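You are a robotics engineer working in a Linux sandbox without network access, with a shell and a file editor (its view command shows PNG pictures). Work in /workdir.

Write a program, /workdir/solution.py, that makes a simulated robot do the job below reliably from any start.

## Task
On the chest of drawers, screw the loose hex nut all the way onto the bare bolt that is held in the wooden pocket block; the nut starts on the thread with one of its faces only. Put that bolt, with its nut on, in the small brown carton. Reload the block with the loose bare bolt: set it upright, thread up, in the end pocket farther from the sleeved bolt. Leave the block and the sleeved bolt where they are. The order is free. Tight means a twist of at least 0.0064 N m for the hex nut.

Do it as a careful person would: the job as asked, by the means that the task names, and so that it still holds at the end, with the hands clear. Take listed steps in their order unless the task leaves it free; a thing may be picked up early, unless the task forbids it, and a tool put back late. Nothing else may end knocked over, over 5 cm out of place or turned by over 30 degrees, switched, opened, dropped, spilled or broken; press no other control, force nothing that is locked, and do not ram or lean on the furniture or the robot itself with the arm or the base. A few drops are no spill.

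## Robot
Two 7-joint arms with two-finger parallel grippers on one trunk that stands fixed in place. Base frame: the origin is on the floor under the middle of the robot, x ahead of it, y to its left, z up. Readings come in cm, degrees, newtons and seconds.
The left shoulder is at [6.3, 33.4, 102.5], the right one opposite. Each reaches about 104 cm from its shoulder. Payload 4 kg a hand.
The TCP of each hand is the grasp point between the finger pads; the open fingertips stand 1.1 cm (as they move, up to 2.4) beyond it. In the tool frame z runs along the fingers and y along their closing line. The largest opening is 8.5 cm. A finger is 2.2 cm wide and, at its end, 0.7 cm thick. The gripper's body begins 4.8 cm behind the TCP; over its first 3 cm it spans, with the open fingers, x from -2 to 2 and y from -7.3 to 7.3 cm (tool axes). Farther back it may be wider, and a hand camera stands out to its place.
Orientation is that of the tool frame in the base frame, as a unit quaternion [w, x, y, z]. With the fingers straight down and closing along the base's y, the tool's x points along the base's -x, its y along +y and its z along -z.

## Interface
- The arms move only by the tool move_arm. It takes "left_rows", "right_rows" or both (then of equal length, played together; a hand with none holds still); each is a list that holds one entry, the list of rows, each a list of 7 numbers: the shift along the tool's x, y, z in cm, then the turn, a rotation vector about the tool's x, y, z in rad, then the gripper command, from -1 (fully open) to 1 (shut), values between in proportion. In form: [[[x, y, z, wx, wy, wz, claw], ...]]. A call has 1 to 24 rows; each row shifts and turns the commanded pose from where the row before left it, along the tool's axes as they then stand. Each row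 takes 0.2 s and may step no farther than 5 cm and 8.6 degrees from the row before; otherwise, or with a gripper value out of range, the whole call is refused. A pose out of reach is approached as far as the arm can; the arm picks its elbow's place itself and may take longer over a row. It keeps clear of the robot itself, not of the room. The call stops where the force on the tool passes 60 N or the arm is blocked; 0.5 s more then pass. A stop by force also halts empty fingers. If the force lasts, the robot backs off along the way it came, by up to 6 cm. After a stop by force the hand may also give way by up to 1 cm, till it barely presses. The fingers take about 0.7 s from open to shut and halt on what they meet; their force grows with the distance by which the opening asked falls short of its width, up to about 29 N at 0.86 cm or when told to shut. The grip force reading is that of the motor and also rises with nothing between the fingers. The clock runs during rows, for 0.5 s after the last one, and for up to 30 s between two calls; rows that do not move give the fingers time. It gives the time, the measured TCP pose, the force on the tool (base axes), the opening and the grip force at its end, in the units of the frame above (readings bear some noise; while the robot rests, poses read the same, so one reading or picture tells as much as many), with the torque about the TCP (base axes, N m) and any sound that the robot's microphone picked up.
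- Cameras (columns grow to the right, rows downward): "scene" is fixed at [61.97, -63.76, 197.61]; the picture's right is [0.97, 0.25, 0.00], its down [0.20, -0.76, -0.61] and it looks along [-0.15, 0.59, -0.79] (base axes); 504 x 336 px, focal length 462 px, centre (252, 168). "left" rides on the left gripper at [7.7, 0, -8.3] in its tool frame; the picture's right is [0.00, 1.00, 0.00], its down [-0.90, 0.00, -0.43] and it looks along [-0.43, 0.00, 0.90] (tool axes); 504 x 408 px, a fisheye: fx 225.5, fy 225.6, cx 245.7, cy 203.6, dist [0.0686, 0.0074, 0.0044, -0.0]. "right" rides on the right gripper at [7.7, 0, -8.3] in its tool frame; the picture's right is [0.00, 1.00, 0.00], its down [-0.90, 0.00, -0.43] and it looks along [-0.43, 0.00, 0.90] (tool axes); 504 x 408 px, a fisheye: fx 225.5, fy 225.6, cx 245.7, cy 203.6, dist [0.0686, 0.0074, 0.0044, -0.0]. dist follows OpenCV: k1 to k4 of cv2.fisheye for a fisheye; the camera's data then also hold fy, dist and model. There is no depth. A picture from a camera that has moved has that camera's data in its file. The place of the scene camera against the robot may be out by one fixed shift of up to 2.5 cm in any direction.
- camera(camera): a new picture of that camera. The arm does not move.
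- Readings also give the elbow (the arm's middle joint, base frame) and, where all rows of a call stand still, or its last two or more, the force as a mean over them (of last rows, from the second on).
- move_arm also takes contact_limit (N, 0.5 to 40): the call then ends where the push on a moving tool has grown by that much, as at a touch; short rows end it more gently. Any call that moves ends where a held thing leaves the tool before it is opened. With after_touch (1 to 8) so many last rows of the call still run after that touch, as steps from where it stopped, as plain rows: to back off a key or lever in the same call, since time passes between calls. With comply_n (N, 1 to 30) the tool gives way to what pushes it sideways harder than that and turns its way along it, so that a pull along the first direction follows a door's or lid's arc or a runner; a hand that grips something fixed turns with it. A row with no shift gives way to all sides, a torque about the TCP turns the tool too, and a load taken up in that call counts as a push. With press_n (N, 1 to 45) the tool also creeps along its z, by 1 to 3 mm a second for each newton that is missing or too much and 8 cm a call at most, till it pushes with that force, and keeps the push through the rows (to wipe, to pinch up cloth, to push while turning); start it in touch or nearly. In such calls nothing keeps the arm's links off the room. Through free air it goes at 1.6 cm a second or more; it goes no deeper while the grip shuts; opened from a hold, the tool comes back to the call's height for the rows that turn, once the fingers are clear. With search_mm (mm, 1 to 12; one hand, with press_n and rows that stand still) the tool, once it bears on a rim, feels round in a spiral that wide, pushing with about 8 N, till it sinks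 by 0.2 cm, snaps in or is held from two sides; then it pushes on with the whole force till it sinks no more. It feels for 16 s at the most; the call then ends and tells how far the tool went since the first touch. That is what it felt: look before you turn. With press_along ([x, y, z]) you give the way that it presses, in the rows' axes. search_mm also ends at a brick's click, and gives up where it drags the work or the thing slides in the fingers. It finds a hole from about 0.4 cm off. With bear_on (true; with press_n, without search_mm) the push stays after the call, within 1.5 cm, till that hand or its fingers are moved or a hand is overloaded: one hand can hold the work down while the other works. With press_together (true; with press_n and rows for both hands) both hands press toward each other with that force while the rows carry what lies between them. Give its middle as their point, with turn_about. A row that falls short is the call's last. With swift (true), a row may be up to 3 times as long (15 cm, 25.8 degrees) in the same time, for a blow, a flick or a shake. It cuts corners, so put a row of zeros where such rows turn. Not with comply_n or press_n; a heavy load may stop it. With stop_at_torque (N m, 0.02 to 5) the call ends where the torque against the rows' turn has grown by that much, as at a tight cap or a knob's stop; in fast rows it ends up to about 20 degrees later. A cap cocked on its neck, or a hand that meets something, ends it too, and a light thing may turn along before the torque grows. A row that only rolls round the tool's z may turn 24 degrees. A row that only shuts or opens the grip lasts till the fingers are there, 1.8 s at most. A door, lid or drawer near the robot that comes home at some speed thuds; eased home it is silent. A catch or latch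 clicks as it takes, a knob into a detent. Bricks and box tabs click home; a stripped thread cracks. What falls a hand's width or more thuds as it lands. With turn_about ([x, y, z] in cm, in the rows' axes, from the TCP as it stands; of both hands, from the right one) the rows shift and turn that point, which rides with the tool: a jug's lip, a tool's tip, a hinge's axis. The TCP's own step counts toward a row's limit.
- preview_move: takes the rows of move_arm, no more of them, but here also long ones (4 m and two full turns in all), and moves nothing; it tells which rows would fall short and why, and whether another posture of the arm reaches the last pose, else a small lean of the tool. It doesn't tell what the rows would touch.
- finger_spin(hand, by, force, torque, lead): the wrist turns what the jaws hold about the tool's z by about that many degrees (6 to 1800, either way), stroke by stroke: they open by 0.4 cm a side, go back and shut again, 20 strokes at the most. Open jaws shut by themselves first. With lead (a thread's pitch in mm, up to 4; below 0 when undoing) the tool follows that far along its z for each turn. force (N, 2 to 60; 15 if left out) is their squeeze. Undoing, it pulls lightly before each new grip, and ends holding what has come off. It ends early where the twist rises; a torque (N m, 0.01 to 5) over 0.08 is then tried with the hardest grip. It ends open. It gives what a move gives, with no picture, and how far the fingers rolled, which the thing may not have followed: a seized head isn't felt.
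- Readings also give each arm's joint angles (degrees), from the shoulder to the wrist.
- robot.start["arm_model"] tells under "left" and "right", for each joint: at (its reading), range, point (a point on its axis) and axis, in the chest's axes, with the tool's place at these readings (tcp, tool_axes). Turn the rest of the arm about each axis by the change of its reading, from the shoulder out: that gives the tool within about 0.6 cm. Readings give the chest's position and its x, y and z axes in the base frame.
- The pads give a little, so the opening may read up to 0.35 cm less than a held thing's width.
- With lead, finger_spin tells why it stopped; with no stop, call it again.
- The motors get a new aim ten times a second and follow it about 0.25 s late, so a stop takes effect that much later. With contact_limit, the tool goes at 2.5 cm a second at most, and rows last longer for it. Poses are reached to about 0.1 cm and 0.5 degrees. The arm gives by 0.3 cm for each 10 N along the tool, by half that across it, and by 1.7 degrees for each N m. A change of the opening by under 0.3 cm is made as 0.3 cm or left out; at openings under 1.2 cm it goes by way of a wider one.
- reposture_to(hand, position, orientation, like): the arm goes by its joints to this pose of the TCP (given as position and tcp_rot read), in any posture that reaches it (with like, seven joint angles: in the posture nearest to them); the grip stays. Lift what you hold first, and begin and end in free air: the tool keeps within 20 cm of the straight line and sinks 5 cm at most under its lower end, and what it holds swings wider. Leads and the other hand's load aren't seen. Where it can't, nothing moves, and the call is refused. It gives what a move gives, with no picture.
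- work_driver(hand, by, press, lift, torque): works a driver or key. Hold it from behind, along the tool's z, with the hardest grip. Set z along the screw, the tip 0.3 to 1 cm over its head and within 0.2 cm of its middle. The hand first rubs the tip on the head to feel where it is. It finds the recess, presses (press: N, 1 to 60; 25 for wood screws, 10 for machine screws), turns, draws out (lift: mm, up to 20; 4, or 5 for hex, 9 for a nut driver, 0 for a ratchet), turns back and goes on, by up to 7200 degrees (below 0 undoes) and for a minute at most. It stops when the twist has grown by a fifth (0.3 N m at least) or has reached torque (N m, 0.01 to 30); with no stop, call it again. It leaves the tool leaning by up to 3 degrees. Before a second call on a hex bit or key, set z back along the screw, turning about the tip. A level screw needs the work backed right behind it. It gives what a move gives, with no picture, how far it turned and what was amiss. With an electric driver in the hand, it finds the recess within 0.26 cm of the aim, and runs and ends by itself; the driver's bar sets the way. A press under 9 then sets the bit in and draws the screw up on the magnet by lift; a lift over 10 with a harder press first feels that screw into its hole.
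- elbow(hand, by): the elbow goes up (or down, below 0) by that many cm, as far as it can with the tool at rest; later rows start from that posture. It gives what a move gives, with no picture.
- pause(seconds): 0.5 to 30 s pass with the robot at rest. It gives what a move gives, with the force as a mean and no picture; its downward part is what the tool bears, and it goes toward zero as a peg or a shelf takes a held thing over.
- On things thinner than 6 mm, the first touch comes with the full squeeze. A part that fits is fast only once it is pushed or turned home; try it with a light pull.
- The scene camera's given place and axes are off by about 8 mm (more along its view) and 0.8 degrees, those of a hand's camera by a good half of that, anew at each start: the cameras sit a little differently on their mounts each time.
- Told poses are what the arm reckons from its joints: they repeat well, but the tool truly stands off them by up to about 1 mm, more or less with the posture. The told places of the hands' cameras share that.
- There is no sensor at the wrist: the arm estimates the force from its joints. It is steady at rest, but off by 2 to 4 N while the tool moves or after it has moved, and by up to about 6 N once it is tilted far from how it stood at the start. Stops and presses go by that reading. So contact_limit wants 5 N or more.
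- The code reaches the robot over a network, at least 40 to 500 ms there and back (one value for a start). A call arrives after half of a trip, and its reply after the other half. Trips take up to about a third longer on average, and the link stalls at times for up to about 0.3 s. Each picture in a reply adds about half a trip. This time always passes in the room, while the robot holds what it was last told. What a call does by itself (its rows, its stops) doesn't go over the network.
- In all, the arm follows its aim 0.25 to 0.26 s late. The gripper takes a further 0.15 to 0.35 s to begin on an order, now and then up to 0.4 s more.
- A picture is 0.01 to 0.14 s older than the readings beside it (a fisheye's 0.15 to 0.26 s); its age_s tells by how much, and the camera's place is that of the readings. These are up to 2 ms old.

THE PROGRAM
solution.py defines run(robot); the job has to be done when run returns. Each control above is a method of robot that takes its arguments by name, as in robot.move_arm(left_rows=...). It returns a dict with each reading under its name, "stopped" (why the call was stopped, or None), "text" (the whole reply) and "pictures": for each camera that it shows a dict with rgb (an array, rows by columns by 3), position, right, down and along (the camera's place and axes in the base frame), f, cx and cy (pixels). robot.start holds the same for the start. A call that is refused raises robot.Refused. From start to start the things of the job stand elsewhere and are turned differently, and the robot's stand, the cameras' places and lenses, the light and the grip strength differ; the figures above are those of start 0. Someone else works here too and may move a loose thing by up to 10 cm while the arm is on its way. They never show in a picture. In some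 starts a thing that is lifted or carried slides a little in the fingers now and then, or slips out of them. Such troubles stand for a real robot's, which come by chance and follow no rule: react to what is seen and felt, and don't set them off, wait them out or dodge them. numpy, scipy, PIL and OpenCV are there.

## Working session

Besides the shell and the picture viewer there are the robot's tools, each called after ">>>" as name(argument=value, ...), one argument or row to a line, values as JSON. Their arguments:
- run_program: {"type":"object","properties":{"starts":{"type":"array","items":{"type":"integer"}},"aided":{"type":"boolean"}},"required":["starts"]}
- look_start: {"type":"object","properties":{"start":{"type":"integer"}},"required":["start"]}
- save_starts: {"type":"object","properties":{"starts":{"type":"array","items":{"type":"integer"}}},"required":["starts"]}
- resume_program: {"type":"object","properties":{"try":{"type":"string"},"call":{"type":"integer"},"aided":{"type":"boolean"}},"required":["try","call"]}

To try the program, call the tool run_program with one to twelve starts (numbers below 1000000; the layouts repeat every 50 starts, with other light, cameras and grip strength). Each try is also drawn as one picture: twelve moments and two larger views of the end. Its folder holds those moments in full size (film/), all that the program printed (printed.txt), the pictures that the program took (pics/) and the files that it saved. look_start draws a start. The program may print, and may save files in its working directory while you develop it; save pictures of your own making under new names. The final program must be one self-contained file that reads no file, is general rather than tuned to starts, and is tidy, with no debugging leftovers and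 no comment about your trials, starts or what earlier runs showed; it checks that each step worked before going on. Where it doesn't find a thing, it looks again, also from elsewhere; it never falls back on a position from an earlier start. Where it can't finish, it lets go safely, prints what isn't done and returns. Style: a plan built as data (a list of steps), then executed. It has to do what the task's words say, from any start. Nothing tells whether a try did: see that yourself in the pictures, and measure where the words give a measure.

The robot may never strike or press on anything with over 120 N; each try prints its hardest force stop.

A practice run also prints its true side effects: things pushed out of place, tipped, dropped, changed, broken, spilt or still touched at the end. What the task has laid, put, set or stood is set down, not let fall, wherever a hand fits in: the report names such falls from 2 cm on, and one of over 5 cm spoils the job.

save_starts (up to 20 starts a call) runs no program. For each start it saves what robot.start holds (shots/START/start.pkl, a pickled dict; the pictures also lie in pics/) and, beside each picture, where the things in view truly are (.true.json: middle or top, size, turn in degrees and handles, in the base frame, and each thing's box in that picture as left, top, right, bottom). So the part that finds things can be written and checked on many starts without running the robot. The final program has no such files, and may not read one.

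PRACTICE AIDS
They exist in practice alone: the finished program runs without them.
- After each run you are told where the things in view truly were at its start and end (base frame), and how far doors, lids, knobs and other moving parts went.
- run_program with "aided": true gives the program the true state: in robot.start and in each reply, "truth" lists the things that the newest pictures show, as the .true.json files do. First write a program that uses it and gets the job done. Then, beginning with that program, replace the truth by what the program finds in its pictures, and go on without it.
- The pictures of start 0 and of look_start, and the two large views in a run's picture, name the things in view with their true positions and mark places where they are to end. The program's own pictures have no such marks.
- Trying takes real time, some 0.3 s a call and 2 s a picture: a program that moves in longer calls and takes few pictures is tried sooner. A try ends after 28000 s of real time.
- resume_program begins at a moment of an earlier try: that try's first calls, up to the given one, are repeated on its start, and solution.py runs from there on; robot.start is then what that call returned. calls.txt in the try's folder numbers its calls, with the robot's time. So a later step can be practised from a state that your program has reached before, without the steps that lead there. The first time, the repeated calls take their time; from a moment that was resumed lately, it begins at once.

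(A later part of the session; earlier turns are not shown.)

```bash
cd /workdir && cat src/block.py src/nut.py src/things.py
```

```text
from src.view import *

POCKETS, POCKET_PITCH, POCKET_SIDE, POCKET_DEPTH = 6, 5.0, 1.3, 1.2
BLOCK_SIZE = np.array([32.0, 7.0, 2.4])
BOLT_LENGTH, SHANK_RADIUS, FOOT_RADIUS = 6.5, 0.4, 0.6
BOLT_RISE = BOLT_LENGTH - POCKET_DEPTH


def placed(poses, points):
    """Points of a thing at several poses (x, y, z, yaw), shaped poses by points by 3."""
    poses = np.atleast_2d(poses)
    cos, sin = np.cos(np.radians(poses[:, 3:4])), np.sin(np.radians(poses[:, 3:4]))
    x, y, z = np.transpose(points)
    return np.stack([x * cos - y * sin, x * sin + y * cos, z + 0 * cos], -1) + poses[:, None, :3]


def polygon(corners, count, z=0.0):
    """Points along the sides of a level anticlockwise polygon and the way out of it at each."""
    corners = np.c_[corners, np.full(len(corners), z)]
    sides = np.roll(corners, -1, 0) - corners
    share = (np.arange(count) + 1) / (count + 1)
    points = corners[:, None] + sides[:, None] * share[:, None]
    outward = np.cross(sides, UP) / np.linalg.norm(sides, axis=1, keepdims=True)
    return points.reshape(-1, 3), np.repeat(outward, count, 0)


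def rectangle(length, width, count, z=0.0):
    return polygon(np.array([(1, -1), (1, 1), (-1, 1), (-1, -1)]) * [length / 2, width / 2], count, z)


def ring(radius, count=16, z=0.0):
    angles = np.arange(count) * 2 * np.pi / count
    return np.c_[radius * np.cos(angles), radius * np.sin(angles), np.full(count, z)]


def outline_colours(view, poses, points, outward, width):
    """The colours outside and inside a thing's outline at each of several poses."""
    return view.both_sides(placed(poses, points), placed(poses * [0, 0, 0, 1], outward), width)


def outline_step(view, poses, points, outward, width):
    return np.subtract(*outline_colours(view, poses, points, outward, width))


POCKET_PLACES = np.outer(np.arange(POCKETS) - (POCKETS - 1) / 2, [POCKET_PITCH, 0, 0])


def round_pockets(block, radius, z=0.0):
    """A ring of points round each pocket's axis, at height z over the block."""
    return placed(block, (POCKET_PLACES[:, None] + ring(radius, 16, z)).reshape(-1, 3)).reshape(POCKETS, -1, 3)


def empty_pockets(view, block):
    """How plainly each pocket shows as an empty dark square; about 1 or more where it does."""
    dark = np.percentile(view.colour(round_pockets(block, 0.3))[..., LIGHT], 75, axis=1)
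    light = np.sort(view.colour(round_pockets(block, 1.45))[..., LIGHT])[:, 1]
    return np.clip(1 - dark / (light + 0.01), 0, 1) / 0.45 * view.sees(round_pockets(block, 1.45)).all(-1)


def standing_bolts(view, block):
    """How plainly a pink thread stands over each pocket; about 1 or more where one does."""
    thread, around = (view.colour(round_pockets(block, radius, BOLT_RISE - 0.5))[..., PINK] for radius in (0.25, 2.0))
    return (thread.max(-1) - np.median(around, axis=-1)) / 0.08


def sleeves(view, block):
    """How much warmer than its background the shank over each pocket is: a sleeve is, a bare shank is not."""
    shank, around = (view.colour(round_pockets(block, radius, 2.0))[..., WARM] for radius in (0.15, 2.0))
    return shank.mean(-1) - np.median(around, axis=-1)


def fit_block(view, block, level=None):
    """Refines the pose of the block's top on its empty pockets. `level` fixes its height."""
    used = empty_pockets(view, block) > 0.9
    if used.sum() < 2:
        return None
    points, outward = rectangle(POCKET_SIDE, POCKET_SIDE, 3)
    points, outward = (POCKET_PLACES[used][:, None] + points).reshape(-1, 3), np.tile(outward, (used.sum(), 1))
    middle = placed(block, [POCKET_PLACES[used].mean(0)])[0, 0]
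    points = points - POCKET_PLACES[used].mean(0)
    sight = (middle - view.place) / (middle - view.place)[2]

    def poses(rows):
        rise = rows[:, 3:] if level is None else level - middle[2]
        return np.c_[middle + rows[:, :3] * [1, 1, 0] + rise * sight, block[3] + rows[:, 2]]

    best = np.zeros(4 if level is None else 3)
    for width, step in ((2.0, 0.1), (1.0, 0.04)):
        best, _ = climb(lambda rows: outline_step(view, poses(rows), points, outward, width)[..., LIGHT].mean(-1),
                        best, step * np.array([1, 1, 5, 2])[:len(best)], 2)
    pose = poses(best[None])
    return np.r_[placed(pose, [-POCKET_PLACES[used].mean(0)])[0, 0], pose[0, 3]]


def dark_spots(view):
    """Small dark spots on wood: the way to each per cm of drop, and its width on the same scale."""
    light = view.image[..., LIGHT]
    darkness = 1 - light / (cv2.medianBlur(cv2.convertScaleAbs(light, alpha=100), 41) / 100 + 0.02)
    _, _, stats, centres = cv2.connectedComponentsWithStats((darkness > 0.36).astype(np.uint8))
    keep = (stats[:, 4] >= 5) & (stats[:, 2:4].max(1) < 40) & (view.read(view.free, centres[None])[0] > 0.99)
    centres, areas = centres[keep], stats[keep, 4]
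    if not len(centres):
        return np.zeros((0, 3)), np.zeros(0)
    rays = np.array([view.rays(centres + shift) for shift in ([0, 0], [1, 0], [0, 1])])
    steep = rays[0, :, 2] < -0.3 * np.linalg.norm(rays[0], axis=1)
    ways = rays[:, steep] / -rays[:, steep, 2:]
    return ways[0], np.sqrt(areas[steep] * np.abs(np.cross(ways[1] - ways[0], ways[2] - ways[0])[:, 2]))


def pocket_rows(view):
    """Block poses that put three or more dark spots on pockets."""
    ways, widths = dark_spots(view)
    found = []
    for first, second in zip(*np.triu_indices(len(ways), 1)):
        pitch = ways[second] - ways[first]
        drop = POCKET_PITCH / (np.linalg.norm(pitch) + 1e-9)
        fits = np.abs(widths * drop / POCKET_SIDE - 0.95) < 0.45
        if not (8 < drop < 60 and fits[first] and fits[second]):
            continue
        slots = np.round((ways - ways[first]) @ pitch / (pitch @ pitch))
        miss = np.linalg.norm(ways - ways[first] - np.outer(slots, pitch), axis=1) * drop
        near = fits & (miss < 0.35 + 0.15 * np.abs(slots - 0.5)) & (np.abs(slots - 0.5) < POCKETS - 1)
        if len(set(slots[near])) < 3 or np.ptp(slots[near]) >= POCKETS:
            continue
        pitch, origin = np.polyfit(slots[near], ways[near], 1)
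        drop = POCKET_PITCH / np.linalg.norm(pitch)
        for end in np.arange(slots[near].max() - POCKETS + 1, slots[near].min() + 1):
            found.append(np.r_[view.place + drop * (origin + (end + (POCKETS - 1) / 2) * pitch), heading_of(pitch)])
    return found


def find_block(view):
    """The pose of the block's top, if each of its pockets shows either empty or with a bolt."""
    def evidence(block):
        return np.maximum(empty_pockets(view, block), standing_bolts(view, block)).clip(0, 1)

    rows = pocket_rows(view)
    block = fit_block(view, max(rows, key=lambda row: evidence(row).sum())) if rows else None
    return block if block is not None and evidence(block).min() > 0.7 else None


def read_block(view):
    """The block's pose, with pocket 0 at the end farther from the sleeved bolt, and the two bolts' pockets."""
    block = find_block(view)
    if block is None:
        return None
    filled = np.flatnonzero(standing_bolts(view, block) > 0.6)
    warmth = sleeves(view, block)[filled]
    if len(filled) != 2 or np.ptp(warmth) < 0.08:
        return None
    bare, sleeved = filled[np.argsort(warmth)]
    if sleeved < POCKETS / 2:
        return block + [0, 0, 0, 180], POCKETS - 1 - bare, POCKETS - 1 - sleeved
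    return block, bare, sleeved


def fit_pocket(view, pocket, yaw):
    """The middle of one empty pocket near a place, and how plainly its rim shows, up to 1."""
    rim, outward = rectangle(POCKET_SIDE, POCKET_SIDE, 4)

    def score(places):
        poses = np.c_[places, np.tile([pocket[2], yaw], (len(places), 1))]
        return np.tanh(outline_step(view, poses, rim, outward, 1.2)[..., LIGHT] / 0.6).mean(-1)

    place, plain = search(score, pocket[:2], [1.0, 1.0], [0.1, 0.1])
    return np.r_[place, pocket[2]], plain
from src.block import *

NUT_FLATS, NUT_HEIGHT, NUT_HOLE, THREAD_PITCH = 1.36, 0.65, 0.68, 0.125
DARK_INSIDE, LIGHT_INSIDE, PINK_INSIDE = [4.0, 0, 0], [-4.0, 0, 0], [0, -12.5, 0]


def small_holes(view, level):
    """Places on a level that are darker than a nut-sized ring round them, best first."""
    plane = Map(view, level, 0.12)
    hole, face, ground = (plane.mean(plane.ring(*radii))[..., LIGHT] for radii in ((0, 0.2), (0.45, 0.7), (1.0, 1.3)))
    scores = np.minimum(1 - hole / (face + 0.05), face / (ground + 0.05) - 0.45)
    return plane.peaks(scores * plane.clear(1.5), 0.2, 1.5, 20)


def looks_like_nut(view, top):
    """Whether the ring round a hole is greenish and light all the way, with no more metal beside it."""
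    face, ground, around = (view.colour(top + ring(radius, 32)) for radius in (0.55, 1.05, 1.5))
    return (np.percentile(face[:, LIGHT], 10) > 0.6 * np.median(ground[:, LIGHT]) and face[:, PINK].mean() < -0.005
            and np.percentile(saturation(around), 3) > -0.095)


def fit_disc(view, centre, radius, reach, contrast):
    """Centres a level circle on a colour step, weighted by `contrast`. Gives its middle and the step, up to 1."""
    rim = ring(radius)

    def score(places):
        poses = np.c_[places, np.tile([centre[2], 0], (len(places), 1))]
        return np.tanh(outline_step(view, poses, rim, rim / radius, 1.5) @ contrast).mean(-1)

    place, step = search(score, centre[:2], [reach, reach], [0.1, 0.1])
    return np.r_[place, centre[2]], step


def unlikeness(colours, ground):
    return np.linalg.norm((colours - ground) * [0.5, 15, 3], axis=-1)


def nut_corner(view, top):
    """The heading of one of the nut's corners, from the sixfold ripple in the colours round it."""
    rim = ring(0.76, 72)
    ripple = unlikeness(view.colour(top + rim), np.median(view.colour(top + ring(1.05, 72)), axis=0))
    return np.degrees(np.angle(np.fft.ifft(ripple)[6])) / 6


def find_nuts(view, level):
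    """Poses of the top of a nut that lies on a level, a corner along their x, best first."""
    fits = [fit_disc(view, place, NUT_HOLE / 2, 0.4, DARK_INSIDE) for place in small_holes(view, level + NUT_HEIGHT)]
    return [np.r_[top, nut_corner(view, top)] for top, plain in sorted(fits, key=lambda fit: -fit[1])
            if plain > 0.74 and looks_like_nut(view, top)]


def uncovered(view, nut, heading):
    """The area of thread that shows beyond a held nut, and of wood that shows through its hole."""
    square = grid(steps(0.8, 0.05), steps(0.8, 0.05), [0])
    beyond = view.colour(nut + toward(heading) - 0.8 * UP + square)
    hole = view.colour(nut + square[np.linalg.norm(square, axis=1) < NUT_HOLE / 2])
    return (np.sum(beyond[:, PINK] > 0.06) + np.sum((hole[:, LIGHT] > 0.6) & (hole[:, WARM] > -0.03))) * 0.05 ** 2
from src.nut import *

CARTON_SIZE = np.array([13.0, 9.5, 5.0])


@dataclass(frozen=True)
class BoltEnd:
    """Places along a bolt from its middle, how much pinker than wood they are, and their least contrast sideways."""
    stations: tuple
    tint: float
    contrast: float


BARE_END, NUTTED_END = BoltEnd((-2.3, -2.6, -2.9), 0.06, -0.2), BoltEnd((-2.8, -3.0, -3.2), -0.03, 0.35)


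def fit_carton(view, centre):
    """The pose of the carton's rim near a place, and how plainly its rim and floor edges show, up to 1."""
    rim, outward = rectangle(*CARTON_SIZE[:2] - 0.15, 7)
    points, outward = np.r_[rim, rim - CARTON_SIZE[2] * UP], np.r_[outward, outward]
    weights = np.repeat([2 / 3, 1 / 3], len(rim)) / len(rim)

    def score(rows, width):
        outside, inside = outline_colours(view, np.insert(rows, 2, centre[2], axis=1), points, outward, width)
        edge = np.abs(np.log((outside[..., LIGHT] + 0.1) / (inside[..., LIGHT] + 0.1))) / 0.15
        browner = (saturation(inside) - saturation(outside)).clip(0) / 0.05
        return np.tanh((edge + browner) / width) @ weights

    rough, _ = search(lambda rows: score(rows, 1.6), np.r_[centre[:2], 0], [3.5, 3.5, 90], [0.35, 0.35, 4], 1)
    best, plain = climb(lambda rows: score(rows, 1.0), rough, [0.1, 0.1, 1], 1)
    return np.insert(best, 2, centre[2]), plain


def find_cartons(view, table):
    """Poses of the carton's rim round dark brown patches, best first."""
    plane = Map(view, table + CARTON_SIZE[2], 0.4, 40.0)
    patch = plane.mean(plane.ring(0, 4.0))
    likeness = np.minimum(saturation(patch) / 0.06, (0.9 - patch[..., LIGHT]) / 0.15) * plane.clear(2.0)
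    fits = [fit_carton(view, place) for place in plane.peaks(likeness, 0.3, 6.0, 3)]
    return [pose for pose, plain in sorted(fits, key=lambda fit: -fit[1]) if plain > 0.66]


def metal_in_carton(view, carton):
    """The area of the carton's floor that is covered by something less brown than card."""
    floor = placed(carton, grid(steps(4.5, 0.1), steps(3.5, 0.1), [0.7 - CARTON_SIZE[2]]))[0]
    brown = saturation(view.colour(floor))[view.sees(floor)]
    return (brown < np.median(brown) - 0.08).sum() * 0.1 ** 2


def lying_bolt_cues(view, poses, end):
    """Rates poses of a lying bolt, its cone along their x: a green ridge on wood, the threaded end, their borders."""
    stations = np.r_[np.linspace(0.3, 2.9, 8), 3.7, -0.4, end.stations]
    points = grid(stations, [-1.0, -0.18, 0.18, 1.0], [0])
    colours = view.colour(placed(poses, points)).reshape(len(poses), len(stations), 4, 3)
    ridge, sides = colours[:, :, 1:3].mean(2), colours[:, :, [0, 3], PINK]
    green = np.tanh((sides.min(-1) - ridge[..., PINK]) / 0.04) * (np.abs(sides).min(-1) < 0.06)
    return np.array([green[:, :8].mean(-1),
                     np.tanh((ridge[:, 10:, PINK] - sides[:, :8].mean((1, 2))[:, None]) / end.tint).mean(-1),
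                     np.tanh((ridge[:, 10:, PINK, None] - sides[:, 10:]) / end.tint).mean(1).min(-1),
                     green[:, 7] - green[:, 8],
                     np.tanh((ridge[:, 9, WARM] - ridge[:, 0, WARM]) / 0.3)])


def find_lying_bolts(view, level, end):
    """Poses of the bolts with such an end that lie on a level, best first."""
    plane = Map(view, level + 0.5, 0.2)
    green = (plane.mean(plane.ring(1.2, 1.6)) - plane.mean(plane.ring(0, 0.5)))[..., PINK]
    woody = np.abs(plane.mean(plane.ring(0, 1.6))[..., PINK]) < 0.03
    fits = []
    for place in plane.peaks(green * woody * plane.clear(0.8), 0.012, 2.5, 12):
        def poses(rows):
            turned = np.radians(rows[:, 2])
            shift = (rows[:, 0] + 1j * rows[:, 1]) * np.exp(1j * turned)
            return np.c_[place + np.c_[shift.real, shift.imag, 0 * turned], rows[:, 2]]

        best, plain = search(lambda rows: [1, 0.4, 0.3, 0.15, 0.15] @ lying_bolt_cues(view, poses(rows), end),
                             [-1.6, 0, 0], [1.5, 0.2, 180], [0.3, 0.2, 5])
        if (lying_bolt_cues(view, poses(best[None]), end)[:3, 0] > [0.5, 0.45, end.contrast]).all():
            fits.append((poses(best[None])[0], plain))
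    return [pose for pose, _ in sorted(fits, key=lambda fit: -fit[1])]


def fit_foot(view, guess):
    """The middle of an upright bolt's foot on the level of the guess, from its near rim and the cone's sides."""
    heading = heading_of(view.place - guess)
    rim = np.array([toward(angle) for angle in steps(60, 15)])
    flanks = np.array([(0, side * (FOOT_RADIUS - z / 9), z) for side in (-1, 1) for z in np.linspace(0.15, 1.6, 6)])
    points, outward = np.r_[FOOT_RADIUS * rim - 0.07 * UP, flanks], np.r_[rim - UP, np.sign(flanks) * [0, 1, 0]]

    def poses(rows):
        return np.c_[guess + rows @ [toward(heading), toward(heading + 90)], np.full(len(rows), heading)]

    def score(rows):
        edge = np.tanh(np.linalg.norm(outline_step(view, poses(rows), points, outward, 1.2) * [6, 10, 5], axis=-1))
        return edge[:, :len(rim)].mean(-1) + edge[:, len(rim):].mean(-1)

    return poses(search(score, [0, 0], [1.0, 0.2], [0.1, 0.05])[0][None])[0, :3]
```

```bash
cd /workdir && cat src/bench.py src/job.py
```

```text
from src.things import *

AJAR, SAFE_HEIGHT, LOOK_TILT = 2.6, 14.0, 30.0
PAD_CORNER = np.array([-1.1, 0.0, fingertip(1.3)])
READY_JOINTS = [20, 0, 0, 90, 0, 60, 0]
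REST = {"left": Pose(np.array([36.0, 28.0, 118.0]), -25, 40), "right": Pose(np.array([33.0, -32.0, 118.0]), 30, 40)}
LOOKOUTS = [(0, 4), (-13, -11), (-9, 12), (9, 12), (8, -11), (22, 22), (4, 24), (-12, 24), (22, 2)]


@dataclass(frozen=True)
class Kind:
    """A small thing: how it is found, and how it is pinched where it lies, at headings `period` apart."""
    name: str
    find: Callable
    width: float
    period: float
    tilt: float


def hand_boxes(gap):
    """Boxes round the fingers, the gripper, its camera and the wrist: low and high corners in the tool frame."""
    half, tip = gap / 2, fingertip(gap)
    return np.array([[(-1.1, -half - 1.25, tip - 3.75), (1.1, half + 1.25, tip)],
                     [(-1.4, -half - 3.0, tip - 5.4), (1.4, half + 3.0, tip - 3.5)],
                     [(-2.0, -half - 4.5, -5.0), (2.0, half + 4.5, -3.0)],
                     [(-2.0, -7.3, -8.0), (2.0, 7.3, -5.0)],
                     [(-5.4, -3.75, -13.0), (3.75, 3.75, -8.0)],
                     [(3.75, -2.0, -11.2), (9.6, 2.0, -8.0)],
                     [(-4.5, -4.5, -30.0), (7.7, 4.5, -13.0)]])


def clearance(pose, gap, points):
    """The distance from the hand to the nearest of the points."""
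    local, boxes = ((points - pose.tcp) @ pose.axes)[:, None], hand_boxes(gap)
    return np.linalg.norm(local - local.clip(boxes[:, 0], boxes[:, 1]), axis=-1).min(initial=np.inf)


class Hand(Arm):
    """An arm with its camera and its load."""

    def __init__(self, robot, side):
        super().__init__(robot, side)
        self.shoulder = self.chest[0] + self.chest[1] @ self.model["point"][1]
        self.offset = np.zeros(3)
        self.taken_at = None

    def look(self):
        return View(self.robot.camera(camera=self.side)["pictures"][self.side], self, self.offset)

    def facing(self, place):
        return heading_of(place[:3] - self.shoulder)

    def carried(self, pose, place):
        """A pose taken level over a place. It keeps its heading against the arm, up to what leaves the arm reach."""
        pose = pose.but(heading=self.facing(place) + np.clip(pose.heading - self.facing(pose.point), -45, 45))
        return pose.shifted((place[:3] - pose.point) * [1, 1, 0])

    def holds(self, kind):
        return self.opening == 0 and -0.2 < self.gap - kind.width < 0.3

    def expect(self, kind):
        if not self.holds(kind):
            raise Lost(f"the {kind.name} is not in the {self.side} hand")

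    def take(self):
        self.grip(0)
        self.taken_at = self.pose

    def let_go(self, opening=AJAR):
        self.grip(opening)
        self.taken_at = None


class Bench:
    """The two hands, what is known of the things on the chest, and the ways to work among them."""

    def __init__(self, robot):
        self.left, self.right = Hand(robot, "left"), Hand(robot, "right")
        self.block = self.carton = None
        self.standing = set()

    @property
    def table(self):
        return self.block[2] - BLOCK_SIZE[2]

    @property
    def across(self):
        """The heading across the block, away from the robot."""
        straight = heading_of(self.block)
        return straight + wrap(self.block[3] + 90 - straight, 180)

    @property
    def directions(self):
        """Along the block to the robot's left, and across it."""
        return np.array([toward(self.across + 90), toward(self.across)])

    def spot(self, along, across):
        return self.block[:3] + [along, across] @ self.directions

    def pocket(self, index):
        return placed(self.block, POCKET_PLACES)[0, index]

    def off_block(self, place):
        """How far a place lies outside the block's footprint."""
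        return np.linalg.norm((np.abs(self.directions @ (place[:3] - self.block[:3])) - BLOCK_SIZE[:2] / 2).clip(0))

    def ground(self, place):
        return self.table if self.off_block(place) > 0 else self.block[2]

    def obstacles(self):
        parts = [placed(self.block, grid(steps(BLOCK_SIZE[0] / 2, 0.5), steps(BLOCK_SIZE[1] / 2, 1), [0, -1.2]))[0]]
        parts += [self.pocket(index) + ring(0.8, 6, z) for index in self.standing for z in np.linspace(1, BOLT_RISE, 5)]
        if self.carton is not None:
            parts += [placed(self.carton, rectangle(*CARTON_SIZE[:2], 16, -z)[0])[0] for z in range(5)]
        return np.vstack(parts)

    def raised(self, pose):
        return pose.shifted(max(0, self.table + SAFE_HEIGHT - pose.tcp[2]) * UP)

    def route(self, hand, goal):
        """The hand's way to a pose: up, across at a safe height, and down. The wrist rolls only over the block."""
        ends = [self.raised(hand.pose), self.raised(goal)]
        rolling = [hand.carried(end, self.block) for end in ends if abs(goal.roll - hand.pose.roll) > 45]
        return [ends[0], *rolling, ends[1], goal]

    def park(self, hand):
        """Lifts the hand, takes it aside as far as its joints allow, and has the arm take its resting posture."""
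        rest = REST[hand.side]
        if hand.pose is not rest:
            if self.block is not None:
                hand.go(self.raised(hand.pose))
                with suppress(Cramped):
                    hand.go(*self.route(hand, rest))
            hand.reposture(rest, READY_JOINTS)

    def travel(self, hand, goal, within=0.4):
        self.park(self.left if hand is self.right else self.right)
        hand.go(*self.route(hand, goal), within=within)

    def choose(self, hand, approaches, gap=AJAR, spare=0.8):
        """Of several approaches, each a list of poses, the first with room to spare, or else the least cramped."""
        points = self.obstacles()

        def merit(poses):
            higher = points[points[:, 2] > min(pose.point[2] for pose in poses) + 0.1]
            free = min(clearance(pose, gap, higher) for pose in poses)
            return min(1, free / spare, hand.room(self.route(hand, poses[0]) + poses[1:]) / 10)

        best = max(approaches, key=merit, default=None)
        if best is None or merit(best) < 0.2:
            raise Cramped(f"the {hand.side} hand has no room there")
        return best

    def lookout_for(self, place):
        """The nearest place to look from; the hand stays over the block's surroundings."""
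        way = self.directions @ (place[:3] - self.block[:3])
        return self.spot(*way.clip(np.min(LOOKOUTS, axis=0), np.max(LOOKOUTS, axis=0)))

    def looking_at(self, hand, place):
        """The pose from which the camera sees a place from above, ahead of the fingers."""
        heading = hand.facing(place)
        return Pose(np.r_[place[:2], self.table + SAFE_HEIGHT] - 8 * toward(heading), heading, LOOK_TILT)

    def look_at(self, hand, place):
        self.travel(hand, self.looking_at(hand, place))
        return hand.look()

    def calibrate(self, hand):
        """Finds where the hand's camera truly sits from its view of the fingers against the wood."""
        hand.grip(MAX_GAP)
        wide = self.look_at(hand, self.spot(*LOOKOUTS[0]))
        hand.grip(AJAR)
        hand.offset = hand.offset + camera_offset([wide, hand.look()])

    def cartons(self, view):
        return [carton for carton in find_cartons(view, self.table) if self.off_block(carton) > 4]

    def lying(self, kind, view):
        """The things of a kind that lie on the top or on the block, clear of the pockets and the carton."""
        return [thing for level in (self.table, self.block[2]) for thing in kind.find(view, level)
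                if self.ground(thing) == level and apart(thing, self.lookout_for(thing)) < 13
                and all(apart(thing, self.pocket(i)) > (3.5 if i in self.standing else 1.6) for i in range(POCKETS))
                and (self.carton is None or apart(thing, self.carton) > CARTON_SIZE[1] / 2)]

    def seek(self, hand, name, detect, last_seen=None):
        """Looks from one place after another until what `detect` finds is confirmed from above."""
        places, visited = [self.spot(*lookout) for lookout in LOOKOUTS], []
        found = detect(hand.look()) if last_seen is None else [last_seen]
        while True:
            places = [place for place in [self.lookout_for(thing) for thing in found] + places
                      if all(apart(place, other) > 2 for other in visited)
                      and hand.room(self.route(hand, self.looking_at(hand, place))) > 0]
            if not places:
                raise Trouble(f"the {name} is nowhere to be seen")
            visited.append(places[0])
            found = detect(self.look_at(hand, places[0]))
            for thing in found:
                if apart(self.lookout_for(thing), places[0]) < 3:
                    return thing

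    def approach(self, place, heading, tilt):
        """From a hover with a place in view down to the pads' corners on the ground on both sides of it."""
        grasp = Pose(np.r_[place[:2], self.ground(place)] - 0.3 * toward(heading), heading, tilt, hold=PAD_CORNER)
        return [grasp.shifted(3.2 * UP - 2 * toward(heading)), grasp.shifted(3.2 * UP), grasp]

    def approaches(self, hand, thing, period, tilts, swing):
        """Approaches to a lying thing within `swing` of the arm's own direction, the straightest first."""
        straight = hand.facing(thing)
        turns = sorted(wrap(thing[3] - straight + np.arange(0, 360, period)), key=abs)
        return [self.approach(thing, straight + turn, tilt) for tilt in tilts for turn in turns if abs(turn) <= swing]

    def pinch(self, hand, grasp):
        """Feels for the ground with the open fingers, shuts them just above it and lifts. Gives the level felt."""
        hand.go(grasp.shifted(3.2 * UP), grasp.shifted(0.9 * UP), step=1.0, within=0.15)
        if not hand.feel(grasp.shifted(-0.9 * UP)):
            raise Trouble("the fingers did not touch the top")
        level = hand.at(grasp.hold)[2]
        grasp = grasp.but(point=np.r_[grasp.point[:2], level + 0.06])
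        hand.go(grasp.shifted(0.3 * UP))
        hand.go(grasp, within=0.06)
        hand.take()
        hand.go(self.raised(grasp))
        return level

    def set_down(self, hand, pose):
        self.travel(hand, pose.shifted(2 * UP), within=0.15)
        hand.feel(pose.shifted(-0.3 * UP), step=0.15)
        hand.let_go()
        hand.go(hand.pose.shifted(3 * UP))

    def pick(self, hand, kind):
        """Finds a lying thing and picks it up. Gives how much higher than expected its ground was."""
        self.put_back(hand)
        detect = partial(self.lying, kind)
        thing = self.seek(hand, kind.name, detect)
        try:
            hover, _, _ = self.choose(hand, self.approaches(hand, thing, kind.period, [kind.tilt], 65))
        except Cramped:
            self.bring_forward(kind, thing, hand)
            raise
        self.travel(hand, hover, within=0.15)
        seen = [other for other in detect(hand.look()) if apart(other, thing) < 1.0]
        if not seen:
            raise Trouble(f"the {kind.name} is no longer where it was")
        _, _, grasp = self.approach(seen[0], hover.heading + wrap(seen[0][3] - hover.heading, kind.period), kind.tilt)
        level = self.pinch(hand, grasp)
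        hand.expect(kind)
        return level - grasp.point[2]

    def bring_forward(self, kind, thing, taker):
        """Has either hand move an awkwardly lying thing before the block and turn it to suit the taker."""
        period, front = min(kind.period, 180), self.spot(-6, -8.5)
        for hand in (self.right, self.left):
            with suppress(Cramped):
                _, _, grasp = self.choose(hand, self.approaches(hand, thing, period, [0, 20, 40], 180))
                break
        else:
            return
        hand.let_go()
        self.travel(hand, grasp.shifted(3.2 * UP))
        self.pinch(hand, grasp)
        hand.expect(kind)
        suited = taker.facing(front) + 20 + grasp.heading - thing[3]
        headings = sorted(hand.facing(front) + steps(180, 15), key=lambda other: abs(wrap(other - suited, kind.period)))
        self.set_down(hand, self.choose(hand, [self.approach(front, other, grasp.tilt)[1:] for other in headings])[-1])

    def put_back(self, hand):
        """Sets down what the hand still holds where it took it, and leaves the fingers ajar."""
        if hand.taken_at is not None and hand.gap > 0.5:
            self.set_down(hand, hand.taken_at)
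        else:
            hand.let_go()

    def clear_hands(self):
        """Lets go of what is not carried and takes both hands to their rests."""
        for hand in (self.left, self.right):
            if hand.opening == 0 and hand.taken_at is None:
                hand.let_go()
            self.park(hand)

    def empty_hands(self):
        self.put_back(self.left)
        self.put_back(self.right)
from src.bench import *

NUT = Kind("nut", find_nuts, NUT_FLATS, 60, 30)
LOOSE_BOLT = Kind("loose bolt", partial(find_lying_bolts, end=BARE_END), 2 * SHANK_RADIUS, 360, 50)
NUTTED_BOLT = Kind("bolt with its nut", partial(find_lying_bolts, end=NUTTED_END), 2 * SHANK_RADIUS, 180, 25)

# Where the things sit in the tool frame when they are held.
NUT_HOLD = np.array([-0.72, 0.0, 2.3])
NUT_REGRIP = np.array([0.0, 0.0, 1.4])
SHANK_HOLD = np.array([0.0, 0.0, 1.6])
FOOT_HOLD = np.array([1.57, 0.0, 4.8])

STROKE, HALF_TURNS = 120.0, [180, -180]
SURVEYS = [Pose(np.array([40.0, -20.0, 118.0]), 25, 40), Pose(np.array([44.0, -12.0, 118.0]), 35, 35),
           Pose(np.array([44.0, -26.0, 120.0]), 45, 40), Pose(np.array([40.0, -12.0, 122.0]), 0, 45)]


class Job(Bench):
    """The steps of the job. The right hand screws and reloads, the left one serves the carton."""

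    def __init__(self, robot):
        super().__init__(robot)
        self.bare = self.thread_top = self.nut_grip = self.carton_rolls = self.end_pocket = None

    def survey(self):
        self.park(self.left)
        for lookout in SURVEYS:
            self.right.reposture(lookout, READY_JOINTS)
            found = read_block(self.right.look())
            if found:
                self.block, self.bare, sleeved = found
                self.standing = {self.bare, sleeved}
                return
        raise Trouble("the block with its two bolts is nowhere to be seen")

    def locate_block(self):
        """Finds the block from above, keeping its known height. Gives the picture and the height seen."""
        for lookout in (LOOKOUTS[0], (-5, 1), (5, 1), (0, -3)):
            view = self.look_at(self.right, self.spot(*lookout))
            seen = find_block(view)
            if seen is not None:
                self.block = np.r_[seen[:2], self.block[2], self.block[3] + wrap(seen[3] - self.block[3], 180)]
                return view, seen[2]
        raise Trouble("the block does not show from above")

    def measure_block(self):
        self.calibrate(self.right)
        view, self.block[2] = self.locate_block()
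        self.carton = next(iter(self.cartons(view)), None)

    def pick_nut(self):
        self.block[2] += self.pick(self.right, NUT)

    def aim_nut(self, behind):
        """Sees the held nut and the bolt's end in one picture. Gives the pose that has the nut on that end."""
        hand, top = self.right, self.pocket(self.bare) + BOLT_RISE * UP
        view = hand.look()
        nut, hole = fit_disc(view, hand.at(NUT_HOLD), NUT_HOLE / 2, 0.8, LIGHT_INSIDE)
        end, pink = fit_disc(view, top - 0.4 * UP, SHANK_RADIUS, 1.0, PINK_INSIDE)
        if pink < 0.55:
            self.locate_block()
            raise Trouble("the bolt's thread does not show")
        self.thread_top = np.r_[end[:2], top[2]]
        hold = hand.to_tool(nut) if hole > 0.6 else NUT_HOLD
        return behind.but(point=self.thread_top + NUT_HEIGHT / 2 * UP, hold=hold)

    def stroke(self, start, force):
        """Turns the gripped nut clockwise about the bolt while pressing it down."""
        poses = [start] * 2 + start.way_to(start.but(heading=start.heading - STROKE), 3.0, 7.5)
        self.right.play(poses, press_n=force, press_along=(start.axes.T @ -UP).tolist())

    def nut_has_caught(self):
        """Lifts and leans the nut a little: a bolt that it has caught follows and stays hidden under it."""
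        hand, upright = self.right, self.right.pose
        down = (BOLT_LENGTH + NUT_HEIGHT / 2) * -UP
        lifted = upright.but(point=upright.point + down + 0.5 * UP, hold=upright.hold + upright.axes.T @ down)
        hand.go(lifted, within=0.08)
        hand.go(lifted.but(tilt=upright.tilt + 9), within=0.15)
        caught = uncovered(hand.look(), hand.at(upright.hold), upright.heading) < 0.18
        hand.go(lifted, within=0.08)
        hand.go(upright if caught else upright.shifted(1.5 * UP), within=0.08)
        return caught

    def turn_nut_over(self):
        """Lays the nut on the block, takes it from the side and lets it down past its tipping point."""
        hand, place, heading = self.right, self.spot(-POCKET_PITCH, -2.0), self.across + 20
        self.set_down(hand, self.approach(place, heading, NUT.tilt)[-1])
        self.pinch(hand, self.approach(place + 0.6 * toward(heading), heading, 68)[-1])
        hand.expect(NUT)
        self.set_down(hand, Pose(place + 0.3 * UP, heading, 57, 180, PAD_CORNER * [-1, 1, 1]))

    def start_nut(self):
        hand, top = self.right, self.pocket(self.bare) + BOLT_RISE * UP
        heading = hand.facing(top) + 50
        behind = Pose(top + 0.8 * UP - 2.5 * toward(heading), heading, NUT.tilt, hold=NUT_HOLD)
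        self.travel(hand, behind.shifted(UP))
        for nudge in [0 * UP, *ring(0.12, 3)]:
            hand.go(behind.shifted(UP), behind, within=0.1)
            hand.expect(NUT)
            on_top = self.aim_nut(behind).shifted(nudge)
            hand.go(on_top.shifted(0.7 * UP), within=0.04)
            if not hand.feel(on_top.shifted(-0.6 * UP)):
                hand.go(on_top.shifted(UP))
                continue
            on_top = on_top.but(point=np.r_[on_top.point[:2], hand.at(on_top.hold)[2]])
            self.stroke(on_top, 8)
            hand.expect(NUT)
            if self.nut_has_caught():
                self.nut_grip = on_top.shifted(-nudge).but(hold=NUT_REGRIP)
                hand.let_go()
                return
        self.turn_nut_over()
        raise Lost("the nut does not catch with that face, and has been turned over")

    def turn_nut(self, descent, force):
        hand, grip = self.right, self.nut_grip.shifted(-descent * UP)
        hand.go(grip.but(heading=hand.pose.heading), grip, within=0.1)
        hand.grip(0)
        hand.expect(NUT)
        self.stroke(grip, force)
        hand.let_go()

    def nut_descent(self):
        """How far the nut has gone down the thread, felt with the shut fingertips."""
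        hand = self.right
        touch = self.nut_grip.shifted(NUT_HEIGHT / 2 * UP).but(hold=np.r_[PAD_CORNER[:2], fingertip(0)])
        hand.go(self.nut_grip, touch.shifted(UP))
        hand.grip(0)
        hand.go(touch.shifted(0.2 * UP), within=0.06)
        touched = hand.feel(touch.shifted(-1.2 * UP), step=0.07)
        descent = touch.point[2] - hand.at(touch.hold)[2]
        hand.go(touch.shifted(UP))
        hand.let_go()
        if not touched:
            raise Trouble("the fingertips did not meet the nut")
        return descent

    def screw_nut(self):
        """Turns the nut until it sinks no further; from then on it turns the bolt along, against the pocket."""
        a_stroke = THREAD_PITCH * STROKE / 360
        for descent in np.arange(0, 0.45, a_stroke):
            self.turn_nut(descent, 8)
        descent = self.nut_descent()
        for _ in range(4):
            for _ in range(3):
                self.turn_nut(descent, 14)
            before, descent = descent, self.nut_descent()
            if descent - before < 1.6 * a_stroke and descent > 2 * THREAD_PITCH:
                return
        raise Trouble("the nut does not come to its seat")

    def find_carton(self):
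        self.calibrate(self.left)
        self.carton = self.seek(self.left, "carton", self.cartons, self.carton)

    def bolt_in_carton(self):
        view = self.look_at(self.left, self.lookout_for(self.carton))
        return metal_in_carton(view, fit_carton(view, self.carton)[0]) > 0.6

    def draw_bolt(self):
        """Grips the shank under the nut and lifts it out of the pocket. Tells whether the bolt came along."""
        hand, shank = self.left, self.thread_top - 2.8 * UP
        self.put_back(hand)
        grasps = [Pose(shank, hand.facing(shank) + turn, 57, hold=SHANK_HOLD) for turn in (20, 25, 30, 35, 0, -25)]
        before, grasp, lifted = self.choose(hand, [[grasp.shifted(-4 * grasp.axes[:, 2]), grasp, self.raised(grasp)]
                                                   for grasp in grasps])
        self.travel(hand, before, within=0.15)
        hand.go(grasp, step=1.0, within=0.1)
        hand.take()
        hand.go(grasp.shifted(2 * UP), step=0.5)
        hand.go(lifted)
        return hand.holds(NUTTED_BOLT)

    def take_bolt(self):
        """Takes the bolt from its pocket, or else from wherever it has slipped to."""
        self.standing.discard(self.bare)
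        if self.draw_bolt():
            self.carton_rolls = HALF_TURNS
        elif not self.bolt_in_carton():
            self.pick(self.left, NUTTED_BOLT)
            self.carton_rolls = [0]

    def carton_approaches(self):
        """From above the carton down to its floor with the bolt level; square to the walls first, then askew."""
        hand, middle = self.left, np.r_[self.carton[:2], self.table + 2.2]
        straight = hand.facing(middle) + 25
        headings = straight + np.array(sorted(wrap(self.carton[3] - straight + np.array([0, 90]), 180), key=abs))
        lows = [Pose(middle - 0.3 * toward(heading), heading, NUTTED_BOLT.tilt, roll, SHANK_HOLD)
                for askew in (0, 12, -12) for heading in headings + askew for roll in self.carton_rolls]
        return [[hand.carried(low, middle).shifted(11 * UP), low.shifted(5 * UP), low] for low in lows]

    def lower_into_carton(self):
        hand = self.left
        high, above, low = self.choose(hand, self.carton_approaches(), 1.8, spare=0.5)
        self.travel(hand, high if high.roll else high.shifted(-7 * toward(high.heading)))
        hand.expect(NUTTED_BOLT)
        if not any(apart(seen, self.carton) < 1.2 and abs(wrap(seen[3] - self.carton[3], 180)) < 8
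                   for seen in self.cartons(hand.look())):
            self.carton = self.seek(hand, "carton", self.cartons)
            raise Trouble("the carton is no longer where it was")
        hand.go(high, above, within=0.15)
        hand.feel(low, step=0.2)
        if hand.pose.point[2] > low.point[2] + 0.6:
            raise Trouble("the hand does not get into the carton")
        hand.let_go(1.8)
        hand.go(above, step=0.7)
        hand.go(high)

    def lay_bolt(self):
        if self.left.holds(NUTTED_BOLT):
            self.lower_into_carton()
        if not self.bolt_in_carton():
            raise Lost("the bolt does not show in the carton")

    def measure_pocket(self):
        hand, pocket = self.right, self.pocket(0)
        self.travel(hand, self.approach(pocket, self.across, LOOK_TILT)[0], within=0.15)
        self.end_pocket, plain = fit_pocket(hand.look(), pocket, self.block[3])
        if plain < 0.35:
            self.locate_block()
            raise Trouble("the end pocket does not show empty")

    def pick_loose_bolt(self):
        self.pick(self.right, LOOSE_BOLT)

    def aim_foot(self):
        """Sees the held bolt stand beside the pocket. Gives poses that have it upright over it, the likeliest first."""
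        hand, forward = self.right, toward(self.across)
        view, foot = hand.look(), np.r_[hand.at(FOOT_HOLD)[:2], self.end_pocket[2]]
        expected = foot + fit_pocket(view, self.end_pocket, self.block[3])[0] - self.end_pocket
        slip = fit_foot(view, expected) - expected
        depth = slip @ forward
        guesses = [0.3 * depth] if abs(depth) < 0.3 else [0, depth]  # the camera judges depth poorly from here
        return [hand.pose.but(point=self.end_pocket, hold=hand.to_tool(foot + slip + (guess - depth) * forward),
                              tilt=hand.pose.tilt - np.degrees(max(0, guess) / BOLT_LENGTH)) for guess in guesses]

    def poke(self, over):
        """Lowers the held bolt from where it is. Tells whether its foot has gone into the pocket."""
        hand = self.right
        hand.feel(hand.pose.shifted((over.point[2] - POCKET_DEPTH - 0.3 - hand.at(over.hold)[2]) * UP))
        return over.point[2] - hand.at(over.hold)[2] > POCKET_DEPTH * 2 / 3

    def lean_in(self, over, way):
        """Dips the edge of the foot into the pocket, slides it into a corner and rights the bolt there."""
        hand, edge = self.right, over.hold + over.axes.T @ (FOOT_RADIUS * way)
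        dipped = over.but(hold=edge, lean=25 * np.cross(UP, way)).shifted(0.3 * way - 0.15 * UP)
        hand.go(over.shifted(0.4 * UP))
        hand.go(dipped.shifted(0.45 * UP), within=0.05)
        if hand.feel(dipped) or hand.at(edge)[2] > over.point[2] - 0.04:
            return False
        cornered = dipped.shifted(0.65 * way)
        hand.play(dipped.way_to(cornered, 0.1, 5.0))
        hand.play(cornered.way_to(cornered.but(lean=over.lean).shifted(0.08 * way), 0.1, 3.0))
        return self.poke(over)

    def enter_pocket(self, over):
        """Tries straight down, then leaning in from several sides. Tells whether the foot has gone in."""
        hand, forward = self.right, toward(self.across)
        hand.go(hand.pose.shifted(0.4 * UP))
        hand.go(over.shifted(0.4 * UP), within=0.04)
        return self.poke(over) or any(self.lean_in(over.shifted(nudge * forward), toward(self.across + turn))
                                      for nudge, turn in ((0, -45), (0, 45), (0.3, -45), (-0.3, 45)))

    def stand_bolt(self):
        hand = self.right
        beside = Pose(self.end_pocket - 1.6 * toward(self.block[3]), self.across, 92 - LOOSE_BOLT.tilt, hold=FOOT_HOLD)
        above, = self.choose(hand, [[beside.but(roll=roll).shifted(2 * UP)] for roll in HALF_TURNS], LOOSE_BOLT.width)
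        self.travel(hand, above, within=0.1)
        hand.expect(LOOSE_BOLT)
        if not (hand.feel(above.shifted(-3.2 * UP)) and any(map(self.enter_pocket, self.aim_foot()))):
            self.put_back(hand)
            raise Lost("the bolt's foot does not go into the pocket")
        hand.let_go()
        hand.go(hand.pose.shifted(-4 * hand.axes[:, 2]))

    def check_bolt(self):
        top = self.end_pocket + BOLT_RISE * UP
        for shift in (0, 4):
            view = self.look_at(self.right, top + shift * toward(self.across))
            end, pink = fit_disc(view, top - 0.4 * UP, SHANK_RADIUS, 1.0, PINK_INSIDE)
            if pink > 0.55 and apart(end, top) < 0.6:
                return
        raise Lost("the bolt does not stand upright in the pocket")


@dataclass(frozen=True)
class Step:
    """`back` is how many steps the plan goes back when the thing in work gets lost in this one."""
    goal: str
    action: Callable
    back: int = 0


CLEAR_HANDS = Step("clear the hands", Job.clear_hands)
PLAN = [
    Step("find the block and its bolts", Job.survey),
    Step("measure the block from above", Job.measure_block),
    Step("pick up the nut", Job.pick_nut),
    Step("start the nut on the bare bolt", Job.start_nut, back=1),
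    Step("screw the nut home", Job.screw_nut, back=2),
    Step("find the carton", Job.find_carton),
    Step("take the bolt with its nut", Job.take_bolt),
    Step("lay the bolt in the carton", Job.lay_bolt, back=1),
    Step("measure the empty end pocket", Job.measure_pocket),
    Step("pick up the loose bolt", Job.pick_loose_bolt),
    Step("stand the loose bolt in the end pocket", Job.stand_bolt, back=1),
    Step("check that it stands upright", Job.check_bolt, back=2),
    CLEAR_HANDS,
]
GIVE_UP = [Step("put back what is held", Job.empty_hands), CLEAR_HANDS]
SETBACKS_A_STEP = 5


def run(robot):
    job, index, setbacks = Job(robot), 0, Counter()

    def attempt(step):
        """Carries out a step. Gives what went wrong, or None."""
        try:
            step.action(job)
        except (Trouble, robot.Refused) as trouble:
            print(f"Could not {step.goal}: {trouble}.")
            return trouble
        return None

    while index < len(PLAN) and setbacks[index] < SETBACKS_A_STEP:
        trouble = attempt(PLAN[index])
        if trouble is None:
            index += 1
        else:
            setbacks[index] += 1
            attempt(CLEAR_HANDS)
            index -= PLAN[index].back if isinstance(trouble, Lost) else 0
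    if index == len(PLAN):
        print("The job is done.")
        return
    for step in GIVE_UP:
        attempt(step)
    print("Not done:", "; ".join(step.goal for step in PLAN[index:-1] or PLAN[-1:]))
```

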